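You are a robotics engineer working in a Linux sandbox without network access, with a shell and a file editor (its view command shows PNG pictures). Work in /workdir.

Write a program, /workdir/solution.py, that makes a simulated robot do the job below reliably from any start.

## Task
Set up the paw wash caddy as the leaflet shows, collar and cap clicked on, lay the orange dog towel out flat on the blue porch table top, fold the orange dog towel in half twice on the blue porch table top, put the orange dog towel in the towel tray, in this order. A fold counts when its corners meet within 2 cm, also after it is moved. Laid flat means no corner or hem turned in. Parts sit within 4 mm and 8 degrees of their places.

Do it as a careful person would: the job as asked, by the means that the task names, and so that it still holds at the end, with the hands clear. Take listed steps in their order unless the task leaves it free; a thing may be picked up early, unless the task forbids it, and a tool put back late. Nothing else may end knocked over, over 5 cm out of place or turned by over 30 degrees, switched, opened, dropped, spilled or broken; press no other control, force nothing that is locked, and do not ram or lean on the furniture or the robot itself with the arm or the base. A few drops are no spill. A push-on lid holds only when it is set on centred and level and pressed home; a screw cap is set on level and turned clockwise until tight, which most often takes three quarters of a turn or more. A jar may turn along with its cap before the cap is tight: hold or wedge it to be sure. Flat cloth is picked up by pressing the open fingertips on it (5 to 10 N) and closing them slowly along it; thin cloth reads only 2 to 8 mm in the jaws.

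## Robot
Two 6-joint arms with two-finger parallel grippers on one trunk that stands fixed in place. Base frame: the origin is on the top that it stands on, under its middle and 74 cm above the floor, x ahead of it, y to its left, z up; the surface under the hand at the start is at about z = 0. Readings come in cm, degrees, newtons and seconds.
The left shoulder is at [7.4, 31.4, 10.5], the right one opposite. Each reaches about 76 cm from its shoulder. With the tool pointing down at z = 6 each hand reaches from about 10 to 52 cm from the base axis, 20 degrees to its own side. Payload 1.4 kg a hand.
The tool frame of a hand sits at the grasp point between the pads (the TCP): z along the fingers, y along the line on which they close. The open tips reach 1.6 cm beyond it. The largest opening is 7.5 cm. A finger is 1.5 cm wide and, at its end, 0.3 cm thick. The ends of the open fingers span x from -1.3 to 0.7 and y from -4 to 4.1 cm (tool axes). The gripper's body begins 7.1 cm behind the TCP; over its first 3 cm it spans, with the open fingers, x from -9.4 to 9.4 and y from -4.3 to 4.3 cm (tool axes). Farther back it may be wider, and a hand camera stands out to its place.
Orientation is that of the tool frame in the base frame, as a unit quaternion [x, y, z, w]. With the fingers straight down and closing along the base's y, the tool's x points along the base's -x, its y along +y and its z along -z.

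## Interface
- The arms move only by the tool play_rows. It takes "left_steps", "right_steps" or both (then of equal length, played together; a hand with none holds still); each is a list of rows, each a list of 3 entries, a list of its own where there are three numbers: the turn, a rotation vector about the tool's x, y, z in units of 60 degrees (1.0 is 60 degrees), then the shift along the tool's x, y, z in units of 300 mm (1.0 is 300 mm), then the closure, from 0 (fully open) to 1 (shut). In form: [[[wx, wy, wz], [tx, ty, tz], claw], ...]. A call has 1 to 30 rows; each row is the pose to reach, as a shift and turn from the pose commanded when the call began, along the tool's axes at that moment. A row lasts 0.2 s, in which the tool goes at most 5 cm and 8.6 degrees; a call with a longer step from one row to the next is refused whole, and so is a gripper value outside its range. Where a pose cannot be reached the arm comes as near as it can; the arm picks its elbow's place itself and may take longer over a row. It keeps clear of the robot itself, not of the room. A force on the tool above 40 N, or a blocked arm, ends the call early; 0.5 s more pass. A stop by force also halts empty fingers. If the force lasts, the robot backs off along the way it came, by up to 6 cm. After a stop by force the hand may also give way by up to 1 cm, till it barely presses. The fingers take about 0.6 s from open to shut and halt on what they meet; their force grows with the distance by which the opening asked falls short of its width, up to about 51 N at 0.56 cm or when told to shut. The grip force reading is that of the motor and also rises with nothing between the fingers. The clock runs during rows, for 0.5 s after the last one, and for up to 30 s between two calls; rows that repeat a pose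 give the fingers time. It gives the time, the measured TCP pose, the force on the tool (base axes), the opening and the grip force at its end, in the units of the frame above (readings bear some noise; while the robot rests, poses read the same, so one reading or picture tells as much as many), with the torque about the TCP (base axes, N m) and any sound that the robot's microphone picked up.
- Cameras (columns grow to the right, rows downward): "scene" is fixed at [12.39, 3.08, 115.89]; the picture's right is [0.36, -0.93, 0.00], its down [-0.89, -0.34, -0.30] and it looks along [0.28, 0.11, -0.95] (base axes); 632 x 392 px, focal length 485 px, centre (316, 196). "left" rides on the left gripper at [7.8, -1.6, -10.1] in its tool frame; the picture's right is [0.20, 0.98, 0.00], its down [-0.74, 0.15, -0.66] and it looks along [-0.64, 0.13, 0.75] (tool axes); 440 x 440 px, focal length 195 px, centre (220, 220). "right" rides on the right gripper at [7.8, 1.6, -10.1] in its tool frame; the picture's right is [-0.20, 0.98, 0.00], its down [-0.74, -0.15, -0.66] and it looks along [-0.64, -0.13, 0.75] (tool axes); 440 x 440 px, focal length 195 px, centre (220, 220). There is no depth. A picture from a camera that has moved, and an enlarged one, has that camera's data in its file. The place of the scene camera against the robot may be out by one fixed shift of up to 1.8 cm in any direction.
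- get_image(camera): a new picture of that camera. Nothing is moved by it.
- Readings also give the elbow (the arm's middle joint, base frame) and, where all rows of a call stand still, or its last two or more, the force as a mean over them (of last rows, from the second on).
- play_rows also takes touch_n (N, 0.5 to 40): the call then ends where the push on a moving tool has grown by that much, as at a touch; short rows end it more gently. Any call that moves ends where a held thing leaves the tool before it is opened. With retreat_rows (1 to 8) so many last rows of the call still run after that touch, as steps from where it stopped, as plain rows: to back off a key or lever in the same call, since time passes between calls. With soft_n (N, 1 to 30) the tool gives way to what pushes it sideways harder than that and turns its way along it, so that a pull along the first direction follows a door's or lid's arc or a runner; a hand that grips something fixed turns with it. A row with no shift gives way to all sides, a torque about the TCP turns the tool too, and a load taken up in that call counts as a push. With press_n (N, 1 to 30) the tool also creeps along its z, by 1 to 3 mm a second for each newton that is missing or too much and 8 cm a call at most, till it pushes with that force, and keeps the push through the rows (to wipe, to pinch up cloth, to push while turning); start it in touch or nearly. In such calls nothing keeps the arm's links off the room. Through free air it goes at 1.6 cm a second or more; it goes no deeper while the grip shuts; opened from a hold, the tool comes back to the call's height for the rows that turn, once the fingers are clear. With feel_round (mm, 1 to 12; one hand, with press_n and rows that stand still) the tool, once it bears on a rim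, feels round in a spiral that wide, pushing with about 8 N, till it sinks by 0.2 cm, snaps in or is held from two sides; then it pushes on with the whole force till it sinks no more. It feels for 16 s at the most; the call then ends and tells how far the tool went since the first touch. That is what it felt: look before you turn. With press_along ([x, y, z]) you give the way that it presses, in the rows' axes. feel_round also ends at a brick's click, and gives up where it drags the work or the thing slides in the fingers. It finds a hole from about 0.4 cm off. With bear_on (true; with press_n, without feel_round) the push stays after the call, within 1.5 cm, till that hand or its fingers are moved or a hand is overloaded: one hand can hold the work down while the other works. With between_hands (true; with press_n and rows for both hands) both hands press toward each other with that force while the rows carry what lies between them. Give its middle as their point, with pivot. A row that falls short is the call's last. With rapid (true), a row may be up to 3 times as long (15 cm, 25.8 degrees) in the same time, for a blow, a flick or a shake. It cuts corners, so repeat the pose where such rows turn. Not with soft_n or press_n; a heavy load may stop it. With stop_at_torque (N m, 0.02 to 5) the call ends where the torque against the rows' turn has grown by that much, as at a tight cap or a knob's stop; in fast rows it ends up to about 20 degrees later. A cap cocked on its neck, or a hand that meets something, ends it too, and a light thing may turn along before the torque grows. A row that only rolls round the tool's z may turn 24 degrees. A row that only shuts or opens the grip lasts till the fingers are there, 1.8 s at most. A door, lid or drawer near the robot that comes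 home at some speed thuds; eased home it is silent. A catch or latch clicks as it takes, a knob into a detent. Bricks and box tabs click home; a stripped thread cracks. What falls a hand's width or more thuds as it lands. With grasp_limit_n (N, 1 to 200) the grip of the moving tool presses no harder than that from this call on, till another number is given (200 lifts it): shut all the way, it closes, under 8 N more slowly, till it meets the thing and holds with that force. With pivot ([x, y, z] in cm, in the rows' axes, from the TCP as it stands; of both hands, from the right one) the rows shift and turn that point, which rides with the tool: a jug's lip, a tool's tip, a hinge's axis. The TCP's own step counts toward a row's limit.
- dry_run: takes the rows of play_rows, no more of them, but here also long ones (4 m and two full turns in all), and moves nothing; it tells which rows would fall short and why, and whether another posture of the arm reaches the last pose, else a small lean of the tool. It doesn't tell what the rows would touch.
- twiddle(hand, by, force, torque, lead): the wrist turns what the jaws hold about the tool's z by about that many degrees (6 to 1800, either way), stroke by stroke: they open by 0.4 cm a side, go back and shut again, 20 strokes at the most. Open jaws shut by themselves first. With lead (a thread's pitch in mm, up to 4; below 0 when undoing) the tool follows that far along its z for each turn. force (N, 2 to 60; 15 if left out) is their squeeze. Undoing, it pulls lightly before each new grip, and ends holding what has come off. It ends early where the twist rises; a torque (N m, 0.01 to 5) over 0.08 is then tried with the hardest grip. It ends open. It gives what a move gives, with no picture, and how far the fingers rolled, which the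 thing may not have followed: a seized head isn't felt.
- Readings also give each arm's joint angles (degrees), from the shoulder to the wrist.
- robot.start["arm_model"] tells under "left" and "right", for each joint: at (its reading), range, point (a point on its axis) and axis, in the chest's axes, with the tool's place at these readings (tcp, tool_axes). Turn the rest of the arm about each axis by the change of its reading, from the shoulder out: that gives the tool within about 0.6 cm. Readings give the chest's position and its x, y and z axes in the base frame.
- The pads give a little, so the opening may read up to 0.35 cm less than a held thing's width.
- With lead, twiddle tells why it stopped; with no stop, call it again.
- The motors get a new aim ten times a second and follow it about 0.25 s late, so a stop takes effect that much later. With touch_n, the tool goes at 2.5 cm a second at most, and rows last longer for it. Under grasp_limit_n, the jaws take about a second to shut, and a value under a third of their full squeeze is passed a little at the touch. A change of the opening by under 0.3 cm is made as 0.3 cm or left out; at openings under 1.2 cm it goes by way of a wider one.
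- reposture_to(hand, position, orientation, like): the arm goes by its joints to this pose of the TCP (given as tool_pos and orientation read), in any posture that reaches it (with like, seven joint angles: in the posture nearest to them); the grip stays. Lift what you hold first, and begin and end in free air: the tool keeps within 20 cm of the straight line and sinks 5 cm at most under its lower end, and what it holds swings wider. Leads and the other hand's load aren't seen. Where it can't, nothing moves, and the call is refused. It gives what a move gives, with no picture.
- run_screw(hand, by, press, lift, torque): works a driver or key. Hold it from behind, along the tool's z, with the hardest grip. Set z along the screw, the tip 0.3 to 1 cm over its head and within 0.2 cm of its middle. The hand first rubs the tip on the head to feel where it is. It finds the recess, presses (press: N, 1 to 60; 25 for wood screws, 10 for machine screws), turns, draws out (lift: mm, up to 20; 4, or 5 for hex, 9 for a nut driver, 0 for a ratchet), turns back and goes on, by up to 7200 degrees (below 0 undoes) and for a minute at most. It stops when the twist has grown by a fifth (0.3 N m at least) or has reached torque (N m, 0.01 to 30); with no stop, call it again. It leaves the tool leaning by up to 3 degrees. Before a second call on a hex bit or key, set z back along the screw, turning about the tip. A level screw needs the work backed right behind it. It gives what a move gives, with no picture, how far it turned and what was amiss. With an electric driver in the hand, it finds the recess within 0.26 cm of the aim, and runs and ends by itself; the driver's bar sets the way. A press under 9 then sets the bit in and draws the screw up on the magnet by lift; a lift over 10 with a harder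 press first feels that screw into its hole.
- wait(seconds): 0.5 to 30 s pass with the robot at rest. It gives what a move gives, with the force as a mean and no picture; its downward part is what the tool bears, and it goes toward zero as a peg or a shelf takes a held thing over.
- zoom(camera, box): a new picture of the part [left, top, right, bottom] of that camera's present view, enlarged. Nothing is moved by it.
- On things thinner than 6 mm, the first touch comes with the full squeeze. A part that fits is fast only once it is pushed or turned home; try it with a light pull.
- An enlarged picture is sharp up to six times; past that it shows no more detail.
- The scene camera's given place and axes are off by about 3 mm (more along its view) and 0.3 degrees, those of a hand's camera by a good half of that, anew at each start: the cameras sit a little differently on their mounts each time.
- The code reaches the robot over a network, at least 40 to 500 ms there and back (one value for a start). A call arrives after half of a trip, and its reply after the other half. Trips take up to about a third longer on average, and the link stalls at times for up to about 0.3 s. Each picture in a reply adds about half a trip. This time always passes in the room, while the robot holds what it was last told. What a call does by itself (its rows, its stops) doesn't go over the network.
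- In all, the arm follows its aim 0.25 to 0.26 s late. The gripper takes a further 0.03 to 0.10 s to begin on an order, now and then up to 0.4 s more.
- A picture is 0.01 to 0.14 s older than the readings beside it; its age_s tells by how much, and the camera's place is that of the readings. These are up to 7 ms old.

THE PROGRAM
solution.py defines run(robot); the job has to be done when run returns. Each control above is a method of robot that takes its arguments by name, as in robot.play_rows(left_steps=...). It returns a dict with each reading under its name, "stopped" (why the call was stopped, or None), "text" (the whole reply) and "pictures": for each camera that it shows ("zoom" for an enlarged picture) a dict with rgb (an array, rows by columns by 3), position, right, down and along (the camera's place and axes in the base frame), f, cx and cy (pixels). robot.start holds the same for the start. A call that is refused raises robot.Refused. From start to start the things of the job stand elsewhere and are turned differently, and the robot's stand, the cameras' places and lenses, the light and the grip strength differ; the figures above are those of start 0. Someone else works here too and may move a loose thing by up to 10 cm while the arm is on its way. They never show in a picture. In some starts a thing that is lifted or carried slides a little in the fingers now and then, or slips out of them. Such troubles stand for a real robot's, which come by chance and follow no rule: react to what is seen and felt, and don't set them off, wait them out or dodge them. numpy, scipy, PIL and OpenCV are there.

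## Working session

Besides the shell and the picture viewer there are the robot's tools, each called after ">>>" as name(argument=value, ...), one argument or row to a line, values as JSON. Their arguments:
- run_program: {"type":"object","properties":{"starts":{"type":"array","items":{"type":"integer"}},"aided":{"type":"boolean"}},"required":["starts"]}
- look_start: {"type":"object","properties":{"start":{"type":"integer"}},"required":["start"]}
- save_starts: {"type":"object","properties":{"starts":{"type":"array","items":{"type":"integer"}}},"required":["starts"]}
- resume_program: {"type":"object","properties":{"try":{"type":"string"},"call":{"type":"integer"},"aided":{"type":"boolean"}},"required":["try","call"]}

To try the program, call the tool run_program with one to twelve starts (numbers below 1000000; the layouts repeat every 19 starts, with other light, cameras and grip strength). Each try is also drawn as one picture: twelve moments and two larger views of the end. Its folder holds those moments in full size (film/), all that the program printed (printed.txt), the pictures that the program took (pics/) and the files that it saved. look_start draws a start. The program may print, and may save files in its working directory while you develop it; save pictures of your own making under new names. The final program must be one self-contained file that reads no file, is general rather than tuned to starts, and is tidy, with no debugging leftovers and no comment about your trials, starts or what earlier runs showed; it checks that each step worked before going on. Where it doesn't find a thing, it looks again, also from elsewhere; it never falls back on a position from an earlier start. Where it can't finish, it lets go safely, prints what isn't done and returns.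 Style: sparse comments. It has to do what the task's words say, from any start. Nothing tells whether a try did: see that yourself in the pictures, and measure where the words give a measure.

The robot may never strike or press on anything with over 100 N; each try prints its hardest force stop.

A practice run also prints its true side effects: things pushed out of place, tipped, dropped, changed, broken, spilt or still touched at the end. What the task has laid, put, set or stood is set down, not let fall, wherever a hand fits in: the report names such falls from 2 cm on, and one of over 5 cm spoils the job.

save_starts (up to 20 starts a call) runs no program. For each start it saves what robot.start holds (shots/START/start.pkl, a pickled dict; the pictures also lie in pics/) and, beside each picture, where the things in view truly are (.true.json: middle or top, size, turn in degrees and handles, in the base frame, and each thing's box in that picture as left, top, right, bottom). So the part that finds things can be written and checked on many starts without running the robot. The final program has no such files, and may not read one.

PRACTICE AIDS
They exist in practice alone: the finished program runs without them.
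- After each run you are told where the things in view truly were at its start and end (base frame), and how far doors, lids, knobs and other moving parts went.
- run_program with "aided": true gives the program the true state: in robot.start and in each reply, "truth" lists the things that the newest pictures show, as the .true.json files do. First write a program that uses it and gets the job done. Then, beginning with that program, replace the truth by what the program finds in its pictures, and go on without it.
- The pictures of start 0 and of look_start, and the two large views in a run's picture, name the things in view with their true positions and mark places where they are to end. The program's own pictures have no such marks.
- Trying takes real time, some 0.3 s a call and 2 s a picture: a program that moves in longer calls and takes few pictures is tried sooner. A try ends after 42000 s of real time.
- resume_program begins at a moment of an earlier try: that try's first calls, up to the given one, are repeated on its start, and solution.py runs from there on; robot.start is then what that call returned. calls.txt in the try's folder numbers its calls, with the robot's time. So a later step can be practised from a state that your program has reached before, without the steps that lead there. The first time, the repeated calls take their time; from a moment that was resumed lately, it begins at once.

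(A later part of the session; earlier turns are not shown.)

```bash
cd /workdir && ls && wc -c src/*.py lab/*.py && cat src/s_run.py
```

```text
lab
pics
queue.txt
runs
shots
solution.py
src
start0
tools
v
  3938 src/a_geom.py
 12265 src/b_arm.py
  2376 src/c_edges.py
  7566 src/d_caddy.py
  6386 src/dbg.py
  7666 src/e_parts.py
  8642 src/f_find.py
  8727 src/g_towel.py
 15049 src/m_job.py
 26940 src/n_fit.py
 11844 src/p_cloth.py
 10659 src/q_spread.py
 15033 src/r_fold.py
   965 src/s_run.py
  4823 lab/b3.py
  4818 lab/edge.py
  2745 lab/fold.py
  1280 lab/low.py
   758 lab/p1.py
  3070 lab/restow.py
155550 total
STEPS = ['setting up the caddy', 'laying the towel flat', 'the first fold', 'the second fold', 'putting the towel in the tray']


def give_up(worker):
    """Sets down whatever the hands still hold and lifts them clear."""
    try:
        if worker.holds():
            worker.set_down()
        worker.hold(None, None)
        worker.free_hands()
    except Failed as why:
        print('The hands could not be cleared:', why)


def run(robot):
    worker = Folder(robot)
    try:
        worker.ready_left()
        worker.assemble()
        worker.done.append(STEPS[0])
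        worker.ready_right()
        dbg_keep(worker, 'both')  #DBG
        worker.put_towel_away()
        print('Done:', ', '.join(worker.done))
    except Exception as why:
        print('Stopped:', why)
        import traceback; dbg('STOPPED', traceback.format_exc())  #DBG
        print('Not done:', ', '.join(step for step in STEPS if step not in worker.done))
        give_up(worker)
```

```bash
cd /workdir && cat src/r_fold.py
```

```text
# How far from the hem and from the side the cloth is pinned, the slant to the hem, the opening, the hand's tilt,
# the push, and the least that the cloth reads in the jaws.
Scoop = collections.namedtuple('Scoop', 'depth inset slant span tilt force least')
SCOOPS = {1: Scoop(2.85, 3.4, 0, 4.1, 8, 12, 0.2), 2: Scoop(3.3, 4.6, 0, 4.5, 8, 6, 0.33), 4: Scoop(5.7, 0, 33, 6.85, 13, 10, 0.75)}
# The free fingertip's way, as distance beyond the hem and added tilt. At a single hem it rises, so that the hem climbs it.
STROKES = {1: [(0.75, 1), (0.3, 1), (-0.05, -6), (-0.05, -14), (-0.4, -22), (-0.75, -24), (-1.1, -22), (-9, -16), (-9, -8)],
           2: [(0.7, 2), (0.15, 4), (-0.4, 6), (-0.9, 8), (-1.4, 10), (-1.95, 12), (-2.5, 14), (-9, 16), (-9, 16)],
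           4: [(0.7, 1), (0.0, 2), (-0.7, 3), (-1.4, 4), (-2.1, 6), (-2.8, 8), (-3.5, 10), (-4.2, 10), (-9, 10), (-9, 10)]}
# The second fold shifts the layers against each other; the first one allows for half of that.
SHIFT, SKEW = (1.0, 0.6), (0.15, 1.0)
HAUL, DOWN = (6, 11.5), [(11.5, 11.8), (7, 8.8), (4, 5.8), (2, 3.8), (0, 1.1)]
BACK, END_Y, TRAY_TILT, TRAIL = 30, 2, 17, 28
TAUT, STUB = 0.2, 1.5
# How far from the tray's middle the towel is laid, to leave its corners in view.
ROOM = (1.0, 1.2)
OVER = (1.0, 0.8)
# The second fold's way, as distance from the far end and height: up over the strip, then down.
RISE, FALL = [(33, 7.9), (26, 14.4), (18, 17.4), (12, 14.9)], [(7, 11.2), (3, 7.2), (1, 4.4)]
INTO_TRAY = [(18, 22), (16, 19), (10.5, 15.5), (5, 10), (1.5, 5.5), (0, 2.6)]
# By the number of layers: how far a hem may lie within the outline, and how far beyond the corner aimed at.
LEDGE, BEYOND = {2: 3.5, 4: 7.0}, {2: 3.0, 4: 3.5}
TRAY_AREA = grid((20, 56), (-48, -24), 6, 2.0)


class Folder(Spreader):
    """Folds the flat towel, near hem onto far hem and left end onto right end, and puts it away."""

    def sight_corner(self, arm, guess, a, b, layers, slack=2.5):
        """The corner whose hems run along about a and b, as a camera has it, or None."""
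        size = vec(-8 - slack, 8 + slack)
        sheet = Sheet(guess[0] + size, guess[1] + size)
        sheet.red = ((sheet.X - guess) @ a > 0) & ((sheet.X - guess) @ b > 0)
        e = self.cloth_view(arm, guess + 2 * (a + b), 4 + slack)
        rim = sheet.add(e, layers).rim[sheet.sure]
        rim = rim[np.linalg.norm(rim - guess, axis=1) < slack]
        seen = sheet.corner(rim[np.argmin(rim @ (a + b))], a, b) if len(rim) else None
        dbg('corner', arm and arm.side, guess[:2], None if seen is None else (seen - guess)[:2], 'tip', arm and self.tip(arm))  #DBG
        dbg_corner(e.view, sheet, seen, 0.3 * layers, arm)  #DBG
        return seen

    def refine(self, arm, guess, *how):
        seen = self.sight_corner(arm, guess, *how)
        return guess if seen is None else seen

    def take_hem(self, corners, inward, along, layers):
        """Scoops up a hem beside its corners. Gives how the hands are turned, and each hold as its distances from the hems."""
        depth, inset, slant, span, tilt, force, least = SCOOPS[layers]
        ways = {arm: inward * np.cos(np.radians(slant)) + along[arm] * np.sin(np.radians(slant)) for arm in corners}
        turns = {}
        for arm, c in corners.items():
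            options = self.stances(arm, c + inset * along[arm] + (depth - span / 2) * ways[arm], -ways[arm], tilt, 0 if slant else 20)
            if not options:
                raise Failed(f'the {arm.side} hand cannot reach the hem')
            turns[arm] = options[0][1]

        def grasps():
            return {arm: (c + depth * ways[arm] + inset * along[arm], turns[arm], -ways[arm]) for arm, c in corners.items()}

        self.hover(grasps(), span)
        self.poise(grasps(), span, 2.5 if layers == 1 else 7)
        for arm, c in corners.items():
            for camera in (arm, None):
                corners[arm] = self.sight_corner(camera, c, inward, along[arm], layers)
                if corners[arm] is not None:
                    break
            else:
                raise Failed('the corner of the towel is not where it was')
        self.poise(grasps(), span, 1.5 + layers * LAYER)
        pressed = {arm: p - corners[arm] for arm, p in self.pin(grasps(), span, force, 0.3 * layers).items()}
        dbg('holds', *[np.array([inward, along[arm]]) @ p for arm, p in pressed.items()])  #DBG
        strokes = {arm: np.array([(span, 0)] + [(np.clip(p @ ways[arm] + d, 0, span), more) for d, more in STROKES[layers]])
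                   for arm, p in pressed.items()}
        self.sweep(grasps(), strokes, 0.3 * layers)
        if min(arm.opening for arm in corners) < least:
            self.let_go({arm: -way for arm, way in ways.items()}, span)
            raise Failed('the fingers missed the hem')
        self.snap('shut', corners)  #DBG
        dbg_state(self, 'shut', False)  #DBG
        return turns, {arm: (p @ inward, p @ along[arm]) for arm, p in pressed.items()}

    def drop_hem(self, arms, way, layers):
        """Lets a held hem fall that way; the fingers leave the cloth before the hand moves aside."""
        span, turns = min(OPEN, SCOOPS[layers].span + 0.6), {arm: arm.pose()[:3, :3] for arm in arms}
        self.snap('down', arms)  #DBG
        dbg_state(self, 'down', False)  #DBG
        self.play({arm: [arm.aim] * 2 for arm in arms}, {arm: 1 - (0.8 + 0.4 * layers) / OPEN for arm in arms})
        dbg('release tilt', *[np.degrees(np.arcsin(-R[:, 2] @ way)) for R in turns.values()])  #DBG
        if min(-R[:, 2] @ way for R in turns.values()) > 0.55:
            self.lead_through({arm: [self.tip(arm) + d * way + z * UP for d, z in ((1.5, 0.3), (span, 1.0))] for arm in arms}, turns, 1.0)
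        else:
            self.glide({arm: [self.leaning(arm, self.tip(arm) + d * way + z * UP, turns[arm]) for d, z in ((0.3, 0.7), (span / 2, 1.5))]
                        for arm in arms}, 0.8, span * vec(0.5, 0.7, 0.85, 1))
        self.lead_through({arm: [self.tip(arm) + z * UP for z in (3, 8)] for arm in arms}, turns, 2.0)

    def place_tips(self, goals, turns, speed=1.0):
        """Brings the tips to these points and makes up for what they fall short."""
        aims = dict(goals)
        for attempt in range(2):
            self.lead_through({arm: [p] for arm, p in aims.items()}, turns, speed)
            off = {arm: goals[arm] - self.tip(arm) for arm in goals}
            dbg('placed', *off.values())  #DBG
            if max(np.linalg.norm(d[:2]) for d in off.values()) < 0.3:
                break
            aims = {arm: aims[arm] + 0.6 * np.clip(off[arm], -1, 1) for arm in goals}

    @staticmethod
    def axes(C):
        """The ways from the near side to the far one, and from the right end to the left one."""
        v = unit(C[0] + C[1] - C[2] - C[3])
        return np.cross(v, UP), v

    def fold_across(self, C):
        """Lifts the near hem till the far one has slid within easy reach, and lays it on that. Gives the corners aimed at."""
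        left, right = self.arms
        u, v = self.axes(C)
        along = {arm: -arm.out * v for arm in self.arms}
        turns, holds = self.take_hem({left: C[0], right: C[3]}, u, along, 1)
        half = (np.linalg.norm(C[0] - C[3]) - holds[left][1] - holds[right][1]) / 2 + TAUT
        middle = (self.tip(left) + self.tip(right)) / 2 * [1, 1, 0]
        anchor = self.home - HAUL[0] * ALONG
        self.lead_through({arm: [c + arm.out * half * v for c in (middle + 3 * UP, anchor + HAUL[1] * UP)] for arm in self.arms}, turns, 2.0)
        far = {arm: anchor + 19 * u + arm.out * LONG / 2 * v for arm in self.arms}

        def look(slack):
            for arm in self.arms:
                far[arm] = self.refine(arm, far[arm], -u, along[arm], 1, slack)

        def route(steps):
            return {arm: [far[arm] + (SKEW[arm is right] - STUB - d) * u + holds[arm][1] * along[arm]
                          + (h + SKEW[arm is right] * d / 24) * UP - SHIFT[arm is right] * (1 - d / 24) * v for d, h in steps]
                    for arm in self.arms}

        look(6.0)
        self.lead_through(route(DOWN[:2]), turns, 1.5)
        look(2.5)
        turns = {arm: about(v, SCOOPS[1].tilt + 10) @ turns[arm] for arm in self.arms}
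        self.lead_through(route(DOWN[2:-1]), turns, 1.5)
        look(1.5)
        self.snap('mid', self.arms)  #DBG
        self.place_tips({arm: p[0] for arm, p in route(DOWN[-1:]).items()}, turns)
        self.drop_hem(self.arms, u, 1)
        return far[left], far[right]

    def fold_along(self, C):
        """Draws the strip to the left till the left hand reaches its right end, and lays the left end on that.
        Gives the corner aimed at."""
        arm = self.left
        u, v = self.axes(C)
        turns, holds = self.take_hem({arm: C[1]}, -v, {arm: -u}, 2)
        a, b = holds[arm]
        start, slide = self.tip(arm) * [1, 1, 0], max(2.5, END_Y - C[2, 1])
        inward = min(0.0, self.outline('caddy')[:, 0].min() - 4.5 - C[1, 0]) * ALONG
        self.lead_through({arm: [start + 2 * v + 2 * UP, start + slide * v + inward + 3 * UP]}, turns, 2.0)
        guess = C[2] + slide * v
        end = self.sight_corner(None, guess, v, -u, 2, 6) if self.in_plain_view(guess + grid((-6, 2), (-2, 6), 2)) else None
        if end is None:
            self.look_down_on(self.right, guess)
            end = self.sight_corner(self.right, guess, v, -u, 2, 6)
            self.park([self.right], TOWEL_AREA)
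        if end is None:
            raise Failed('the end of the towel is not where it was')
        dbg_state(self, 'drag', False)  #DBG
        line = (self.tip(arm) - end + b * u) * [1, 1, 0]
        dbg('a', a, 'a_eff', LONG - np.linalg.norm(line), 'b', b, arm.opening)  #DBG
        turns = {arm: about(UP, heading(line) - heading(v)) @ turns[arm]}
        u, v = np.cross(unit(line), UP), unit(line)

        def route(steps):
            return {arm: [end + (a + d - OVER[1]) * v - (b + OVER[0]) * u + h * UP for d, h in steps]}

        self.lead_through(route(RISE), turns, 2.0)
        end = self.refine(arm, end, v, -u, 2)
        turns = {arm: about(u, SCOOPS[2].tilt + BACK) @ turns[arm]}
        self.lead_through(route(RISE[-1:] + FALL[:2]), turns, 1.5)
        end = self.refine(arm, end, v, -u, 2, 1.5)
        self.lead_through(route(FALL[2:]), turns, 1.5)
        self.place_tips({arm: route([(0, 1.9)])[arm][0]}, turns)
        self.drop_hem([arm], -v, 2)
        return [end]

    def stow(self, C):
        """Takes the folded towel by its four corners, turns it a quarter and lays it down into the tray."""
        arm = self.right
        if self.moved('tray'):
            self.fence_tray()
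        u, v = self.axes(C)
        turns, holds = self.take_hem({arm: C[2]}, v, {arm: -u}, 4)
        (a, b), p, R = holds[arm], self.tip(arm) * [1, 1, 0], turns[arm]
        tray = self.place('tray')
        swing = wrap(heading(tray[:3, 0] * np.sign(tray[0, 0])) - heading(v))
        S, trail, way = about(UP, swing), about(UP, TRAIL) @ v, about(UP, SCOOPS[4].slant) @ v
        goal = tray[:3, 3] * [1, 1, 0] + S @ ((a - LONG / 4 + ROOM[1]) * v + (SHORT / 4 - b - ROOM[0]) * u)
        here, there = p + 8 * trail + 25 * UP, goal + INTO_TRAY[0][0] * S @ trail + 25 * UP
        self.lead_through({arm: [p + 5 * UP, p + 2 * trail + 13 * UP, here]}, turns, 1.5)
        dbg_state(self, 'hang', False); dbg('opening', arm.opening)  #DBG
        self.carry({arm: [self.leaning(arm, here + t * (there - here), about(UP, t * swing) @ R) for t in (0.25, 0.5, 0.75, 1)]}, 2.0)
        self.lead_through({arm: [goal + d * S @ trail + h * UP for d, h in INTO_TRAY]},
                          {arm: S @ about(square_to(way), TRAY_TILT) @ R}, 1.2)
        dbg('opening', arm.opening)  #DBG
        self.drop_hem([arm], -S @ way, 4)

    def is_stowed(self):
        sheet = self.see_towel(4, TRAY_AREA)
        inside = np.abs(apply(inv(self.place('tray')), sheet.rim)[:, :2]) < Tray.half
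        dbg('stowed?', inside.all(1).mean(), sheet.area, sheet.box()[:, :2].round(1).tolist())  #DBG
        return inside.all(1).mean() > 0.9 and sheet.area < 1.3 * LONG * SHORT / 4

    def is_true(self, sheet, aims, layers, leeway):
        """Tells if a fold came out true: no hem lies far within the outline, and none far beyond the corners aimed at."""
        if not sheet.is_folded(LONG * 2 / layers, SHORT / 2):
            return False
        beyond = max(np.linalg.norm(sheet.corners() - p, axis=1).min() for p in aims)
        dbg('true?', layers, *[min(sheet.corners() - p, key=np.linalg.norm)[:2] for p in aims], 'beyond', round(beyond, 2), 'ledge', round(sheet.ledge(), 2))  #DBG
        return beyond < BEYOND[layers] + leeway and sheet.ledge() < LEDGE[layers] + leeway

    def step(self, move, sheet, layers):
        """Makes a move on the folded towel, again if that was missed and the towel still lies as it did."""
        ledge = sheet.ledge()
        for attempt in range(4):
            try:
                return move(sheet.corners())
            except Failed as why:
                print('Folding the towel goes on after this:', why)
                dbg('FAILED', why)  #DBG
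            sheet = self.see_towel(layers)
            dbg_state(self, 'again')  #DBG
            if not sheet.is_folded(LONG * 2 / layers, SHORT / 2) or sheet.ledge() > max(ledge + 0.3, LEDGE[layers]):
                break
        raise Failed('the fold has come undone')

    def fold_and_stow(self, sheet, leeway):
        aims = self.fold_across(sheet.corners())
        sheet = self.see_towel(2)
        dbg_state(self, 'half'); dbg_keep(self, 'half')  #DBG
        if not self.is_true(sheet, aims, 2, leeway):
            raise Failed('the corners of the first fold do not meet')
        self.done.append(STEPS[2])
        aims = self.step(self.fold_along, sheet, 2)
        sheet = self.see_towel(4)
        dbg_state(self, 'quarter'); dbg_keep(self, 'quarter'); dbg_stack(self, 'quarter')  #DBG
        if not self.is_true(sheet, aims, 4, leeway):
            raise Failed('the corners of the second fold do not meet')
        self.done.append(STEPS[3])
        self.step(self.stow, sheet, 4)
        stowed = self.is_stowed()
        dbg_state(self, 'tray'); dbg_stack(self, 'tray')  #DBG
        if not stowed:
            raise Failed('the towel does not lie folded in the tray')
        self.done.append(STEPS[4])

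    def put_towel_away(self):
        """Takes the towel through its steps; where one has not worked, it is laid flat again."""
        self.choose_place()
        for attempt in range(10):
            del self.done[1:]
            sheet = self.spread()
            self.done.append(STEPS[1])
            dbg_state(self, 'flat'); dbg_keep(self, 'flat')  #DBG
            try:
                return self.fold_and_stow(sheet, 0.15 * max(0, attempt - 3))
            except Failed as why:
                print('Folding the towel begins again after this:', why)
                dbg('FAILED', why)  #DBG
        raise Failed('the towel did not stay folded')
```

```bash
cd /workdir && cat src/q_spread.py && cat lab/b3.py
```

```text
ALONG, ACROSS = vec(1, 0, 0), vec(0, 1, 0)
HANG = 30.0
THICK = 0.58
TILT = -1.5
COMB = True


class Spreader(Draper):
    """Lays the towel out flat: again and again it is lifted by two corners, pulled taut and laid down."""

    def choose_place(self):
        """The middle of the flat towel's near hem: by the table's edge, between the caddy and the tray."""
        self.park(self.arms, TOWEL_AREA)
        X = grid((8, 34), (-10, 24), 0.25).reshape(137, -1, 3)
        eye = self.overlook(self.left, X[::8, 40])
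        e = self.evidence(eye)
        uv = e.view.project(X)
        t = sample(tints(e.view.rgb), uv) - self.tables[eye.side if eye else 'scene']
        votes = sample(e.free, uv) * np.sign(t[..., 1] - t[..., 0] + 0.2)
        self.edge = X[0, np.argmin(np.cumsum(votes.sum(0))), 0]
        between = (self.outline('caddy')[:, 1].min() + self.outline('tray')[:, 1].max()) / 2
        self.home = vec(np.clip(self.edge + 2.5, 20.5, 26), between, 0)
        dbg('edge', self.edge, self.home)  #DBG
        self.posts['towel'] = (37, 0, 32, 5.5)

    def lay_route(self, outward, margin, half):
        """Where the middle between the hands passes: first where the towel is pulled taut, then aslant down to the top."""
        if outward:
            start, end = (vec(x, self.home[1], 0) for x in (max(21.0, self.home[0] - 1), max(51.5, self.home[0] + 29)))
        else:
            start, end = self.home + 31 * ALONG, self.home + margin * ALONG + max(0.0, half + 4 - LONG / 2) * ACROSS
        steps = (0.33 * outward, HANG - outward), (0, 27.5), (0.16, 22.5), (0.53, 11), (0.83, 3), (1, 0.9)
        return [start + t * (end - start) + z * UP for t, z in steps]

    def comb_route(self):
        """A way outward on which the lower hem first sinks past the table's edge and is then drawn up over it."""
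        x, end = max(16.0, self.edge - 3), self.lay_route(True, 0, 0)[-1]
        return [vec(d, end[1], z) for d, z in ((x + 7, 28.5), (x + 2.5, 25), (x, 19), (x + 9, 20), (end[0] - 14, 13), (end[0] - 5, 4))] + [end]

    def apart(self, poses):
        """The least distance between the two arms with the hands at these poses."""
        postures = {arm: arm.ik(T, margin=0) for arm, T in poses.items()}
        (a, r), (b, s) = (join(self.hand(arm, q, SPAN), arm.links(q)) for arm, q in postures.items())
        return (np.linalg.norm(a[:, None] - b, axis=2) - r[:, None] - s).min()

    def can_lay(self, arm, R, route):
        """Tells if the hand, turned by R, gets along the route and keeps clear of things at its end."""
        route = [c + arm.out * 18.5 * ACROSS for c in route]
        if any(abs(wrap(heading(-R[:, 0]) - arm.bearing(p))) > 100 for p in route):
            return False
        try:
            path = [arm.ik(self.leaning(arm, p, R)) for p in route[:3] + route[-2:]]
        except Failed:
            return False
        return self.clear(arm, path, 2.0, ['towel']) > 0.3

    def hanging(self, stops, turns):
        """Poses for both hands. stops: (middle, half the distance of the hands, how far their line is still to turn)."""
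        return {arm: [self.leaning(arm, c + arm.out * h * toward(90 - a), about(UP, -a) @ turns[arm]) for c, h, a in stops]
                for arm in self.arms}

    def lift_route(self, tips, outward):
        """The stops from these two points of the towel up to where it is pulled taut."""
        middle, line = tips.mean(0), tips[0] - tips[1]
        half, swing = np.hypot(*line[:2]) / 2, 90 - heading(line)
        top = self.lay_route(outward, 0, half)[0]
        away = max(0.0, 27 - tips[:, 0].min()) * ALONG
        lifted = middle + away + (HANG - 6) * UP
        return ([(c, half, swing) for c in (middle + 4 * UP, middle + 0.7 * away + 14 * UP, lifted)]
                + [(lifted + t * (top - lifted), half, (1 - t) * swing) for t in (0.33, 0.67, 1)])

    def plan_lift(self, sheet, ends, whim):
        """Pinches at these two corners from which the towel can be laid, or None."""
        ends = sorted(ends, key=lambda p: -p[1])
        far, v = np.linalg.norm(ends[0] - ends[1]), unit(ends[0] - ends[1])
        outward = (sheet.middle - ends[0]) @ square_to(v) > 4 and far < LONG + 2
        grasps, turns = {}, {}
        for arm, tip in zip(self.arms, ends):
            options = []
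            for off in sorted((0, 20, -20, 45, -45, 70, -70), key=lambda a: abs(a) + 100 * whim * self.dice.normal()):
                way = toward(heading(arm.out * v) + off)
                p = sheet.pinch_spot(tip, way, SPAN, self.edge + 2)
                for rating, R in [] if p is None else self.stances(arm, p + SPAN / 2 * way, way, TILT, 0)[:4]:
                    level = hand_pose(p, heading(-R[:, 0]) + 90 - heading(v), 0)[:3, :3]
                    if self.can_lay(arm, level, self.lay_route(outward, 3, 18.5)):
                        options.append((rating - 0.012 * abs(off) - 0.3 * np.linalg.norm(p + SPAN / 2 * way - tip), (p, R, way), level))
                        break
                if options and max(o[0] for o in options) > 0.2 - 2 * whim:
                    break
            if not options or max(o[0] for o in options) < -2.5:
                return None
            _, grasps[arm], turns[arm] = max(options, key=lambda o: o[0])
        stops = self.lift_route(np.array([p for p, _, _ in grasps.values()]), outward)
        try:
            poses = self.hanging(stops + [(self.lay_route(outward, 5, 0)[-1], stops[0][1] + 1, 0)], turns)
        except Failed:
            return None
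        if min(self.apart(dict(zip(poses, pair))) for pair in zip(*poses.values())) < 4.5:
            return None
        return grasps, turns, outward

    def hang_and_lay(self, grasps, turns, outward, margin):
        """Gives how thick the cloth was in each hand."""
        left, right = self.arms
        self.hover(grasps, SPAN)
        self.pinch(grasps)
        thickness = {arm: arm.opening for arm in self.arms}
        stops = self.lift_route(np.array([self.tip(left), self.tip(right)]), outward)
        top, half, swing = stops[-1][0], stops[0][1], stops[0][2]
        self.carry(self.hanging(stops, turns), 3.5)
        while half < 22:
            asked = half + 1.8
            self.carry(self.hanging([(top, asked, 0)], turns), 1.0)
            half = (self.tip(left) - self.tip(right))[1] / 2
            dbg('stretch', round(asked, 1), round(half, 1), left.force[1], right.force[1], left.opening, right.opening)  #DBG
            if half < asked - 0.8:
                break
        route = self.comb_route()
        long_hem = stops[0][1] > 14.5 and 15.8 < half < 19.6
        if COMB and long_hem and self.edge > 17.5 and all(self.can_lay(arm, turns[arm], route) for arm in self.arms):
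            half = min(half - 0.5, 19)
            dbg('comb')  #DBG
        else:
            half = min(half - 0.5, 19) if outward else half - 0.5
            route = self.lay_route(outward, margin, half)[1:]
        self.carry(self.hanging([(c, half, 0) for c in route], turns), 2.8)
        self.let_go({arm: about(UP, swing) @ grasps[arm][2] for arm in self.arms})
        return thickness

    def lies_ready(self, sheet):
        if not sheet.is_flat():
            return False
        near = sheet.corners()[[0, 3]] - self.home - np.outer([1, -1], LONG / 2 * ACROSS)
        return -2 < near[:, 0].min() and near[:, 0].max() < 10 and np.ptp(near[:, 0]) < 4 and np.abs(near[:, 1]).max() < 2.8

    def fetch(self, sheet, whim):
        """Lifts the towel by one corner and draws it out where both hands reach it."""
        options = []
        spots = [tip + t * (sheet.middle - tip) for tip, _, _ in sheet.tips() for t in (0, 0.35)]
        for tip, arm, way in itertools.product(spots, self.arms, map(toward, range(0, 360, 45))):
            p = sheet.pinch_spot(tip, way, SPAN, self.edge + 2)
            for rating, R in [] if p is None else self.stances(arm, p + SPAN / 2 * way, way, TILT, 0)[:1]:
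                if rating > -2.5:
                    options.append((rating + 0.05 * np.linalg.norm(p - sheet.middle) - 0.3 * np.linalg.norm(p - tip)
                                    + whim * self.dice.normal(), arm, (p, R, way)))
        if not options:
            raise Failed('the towel is out of reach')
        _, arm, grasp = max(options, key=lambda o: o[0])
        self.hover({arm: grasp}, SPAN)
        self.pinch({arm: grasp})
        top = self.home + 26 * ALONG - 4 * arm.out * ACROSS + HANG * UP
        away = max(0.0, 27 - grasp[0][0]) * ALONG
        self.lead_through({arm: [grasp[0] + t * away + z * UP for t, z in ((0, 4), (0.7, 14), (1, HANG - 6))]}, {arm: grasp[1]}, 3.0)
        self.lead_through({arm: [top]}, {arm: hand_pose(top, arm.bearing(top), 0)[:3, :3]}, 3.0)
        self.free_hands()

    def next_lift(self, sheet, shunned, whim):
        """Lifts the towel by the best two corners in reach. shunned: spots that did no good, each with its weight."""
        def blame(p):
            return sum(weight for spot, weight in shunned if np.linalg.norm(spot - p) < 6.5)

        again = np.interp(sheet.area / LONG / SHORT, [0.65, 0.8], [3, 0.5])
        pairs = [(rating + whim * self.dice.normal() - blame(p) - blame(q) - again * (blame(p) * blame(q) > 0),
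                  sorted((p, q), key=lambda c: -c[1])) for rating, p, q in sheet.pairs()]
        for rating, ends in sorted(pairs, key=lambda o: -o[0])[:10]:
            plan = self.plan_lift(sheet, ends, min(0.5, max(map(blame, ends))))
            dbg('pair', round(rating, 1), *ends, np.linalg.norm(ends[0] - ends[1]), plan and ('outward' if plan[2] else 'toward'))  #DBG
            if plan:
                owed = [blame(p) for p in ends]
                shunned += [(p, 0.3) for p in ends]
                thickness = self.hang_and_lay(*plan, 3 if rating > 4 and sheet.area > LONG * SHORT / 2 else 5)
                shunned[:] = [(self.tip(arm) * [1, 1, 0] + arm.out * ACROSS, 0.7 * old + (0.6 if thickness[arm] > THICK else 0.15))
                              for arm, old in zip(self.arms, owed)]
                return
        shunned.clear()
        self.fetch(sheet, whim)

    def spread(self):
        shunned = []
        for attempt in range(50):
            try:
                sheet = self.see_towel()
                if self.lies_ready(sheet):
                    return sheet
                dbg_keep(self, 'spread')  #DBG
                self.next_lift(sheet, shunned, np.clip(0.08 * (attempt - 4), 0, 0.7))
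            except Failed as why:
                print('Spreading the towel goes on after this:', why)
                dbg('FAILED', why)  #DBG
        raise Failed('the towel does not lie flat')
LIMIT, SEED, CYCLES = 5200, 3, 99


class TimeUp(BaseException):
    pass


def draw(rng):
    global SHIFT, SKEW, BACK, OVER, TRAY_TILT, COMB, TRAIL
    U = lambda a, b: round(float(rng.uniform(a, b)), 2)
    P = dict(shl=U(0.8, 1.1), shr=U(0.45, 0.7), o0=U(0.6, 1.3), o1=U(0.5, 1.0), d4=U(5.3, 6.1), tt=U(8, 24), comb=int(rng.random() < 0.8))
    SHIFT, OVER, TRAY_TILT, COMB = (P['shl'], P['shr']), (P['o0'], P['o1']), P['tt'], P['comb']
    SCOOPS[4] = SCOOPS[4]._replace(depth=P['d4'], span=P['d4'] + 1.15)
    return P


def view_from(w, arm, c, az, el, dist):
    eye = c - dist * (np.cos(np.radians(el)) * toward(az) - np.sin(np.radians(el)) * UP)
    tries = sorted((abs(a) + 2 * abs(b), a, b) for a in range(-50, 51, 10) for b in (0, -8, 8, -16, -24))
    for _, a, b in tries:
        R = hand_pose(eye, az + a, 86 - el + b)[:3, :3]
        T = frame(eye - R @ arm.lens()[:3, 3], R)
        view = w.cameras[arm.side].at(T @ arm.lens())
        if not view.inside(view.project(c), 50) or (c - eye) @ view.T[:3, 2] < 3:
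            continue
        q = arm.ik(T, margin=5)
        if q is not None and w.clear(arm, [q], None, ['towel']) > 1.5 and w.ground_room(arm, q) > 4.5 and not hidden(view, c + grid((-2, 2), (-2, 2), 2), w.hand(arm, q)).any():
            return q, a, b


def all_round(w, arm, c, inward, name):
    C, views = np.array(truth('dog towel')['own_corners']), []
    plan = [(0, 85, 20), (0, 55, 16)] + [(d, 33, 14) for d in (-90, -68, -45, -22, 0, 22, 45, 68, 90)]
    try:
        for d, el, dist in plan:
            az = inward + d if el < 80 else arm.bearing(c)
            got = view_from(w, arm, c, az, el, dist)
            if got:
                w.travel(arm, got[0], 0, ignore=['towel'])
                v = w.look(arm, c, 6)
                views.append((d, el, cv2.imencode('.png', v.rgb)[1], v.T, v.f, v.c))
        w.look_down_on(arm, c)
    except Failed as why:
        dbg('no view', why)
    dbg('views', name, [v[:2] for v in views], 'moved', np.abs(np.array(truth('dog towel')['own_corners']) - C).max().round(1))
    dbg_save('round_' + name, dict(views=views, c=c, inward=inward, C=np.array(truth('dog towel')['own_corners']), table=w.tables.get(arm.side), tray=w.place('tray')))


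def spread_of(pairs=None):
    c = np.array(truth('dog towel')['own_corners'])[:, :2]
    d = np.linalg.norm(c[:, None] - c, axis=2)
    return d.max() if pairs is None else np.sort(d, 1)[:, 1].max()


class Lab(Folder):
    def see_towel(self, layers=1, area=TOWEL_AREA):
        if layers == 1 and _time.time() - _STATE['t0'] > LIMIT:
            raise TimeUp
        return super().see_towel(layers, area)


def cycle(w, P, rng):
    dbg('PARAMS0', P)
    sheet = w.spread()
    dbg('PARAMS', P); dbg_state(w, 'flat'); dbg_keep(w, 'flat')
    aims = w.fold_across(sheet.corners())
    sheet = w.see_towel(2); dbg_state(w, 'half'); dbg_keep(w, 'half'); dbg('verdict', w.is_true(sheet, aims, 2, 0))
    dbg('AIMS', np.array(aims).round(2).tolist())
    if sheet.corners() is None:
        return
    if rng.random() < 0.5 or CYCLES == 1:
        u, v = w.axes(sheet.corners())
        for arm, p in zip(w.arms, sheet.corners()[1:3]):
            all_round(w, arm, p + 0.7 * UP, heading(-u - arm.out * v), 'half_' + arm.side)
            w.park([arm], TOWEL_AREA)
    if spread_of(2) > 3.3:
        return
    aims = w.step(w.fold_along, sheet, 2)
    sheet = w.see_towel(4); dbg_state(w, 'quarter'); dbg_keep(w, 'quarter'); dbg('verdict', w.is_true(sheet, aims, 4, 0))
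    dbg('AIMS', np.array(aims).round(2).tolist())
    if sheet.corners() is None:
        return
    u, v = w.axes(sheet.corners())
    all_round(w, w.right, sheet.corners()[2] + 1.3 * UP, heading(v - u), 'quarter')
    if spread_of() > 3.3:
        return
    w.step(w.stow, sheet, 4)
    sheet = w.see_towel(4, TRAY_AREA); dbg_state(w, 'tray'); dbg_keep(w, 'tray')
    C = sheet.corners()
    C = sheet.box() if C is None else C
    dbg('in tray', C[:, :2].round(1).tolist(), sheet.area)
    u, v = w.axes(C)
    all_round(w, w.right, C[3] + 1.7 * UP, heading(u + v), 'tray')


def run(robot):
    resumed = robot.start['time'] > 1
    w = dbg_auto(robot, Lab) if resumed else Lab(robot)
    rng = np.random.default_rng(int(abs(np.sum(w.cameras['scene'].eye)) * 1000) + SEED)
    try:
        if not resumed:
            w.ready_left(); w.assemble(); w.ready_right(); dbg_keep(w, 'both'); w.choose_place()
        for k in range(CYCLES):
            P = draw(rng)
            if CYCLES == 1:
                globals()['COMB'] = 1
            try:
                cycle(w, P, rng)
            except Failed as why:
                dbg('FAILED cycle', why)
    except TimeUp:
        dbg('time up')
    except Exception:
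        import traceback; dbg('STOPPED', traceback.format_exc()); print('stopped')
    give_up(w)
```

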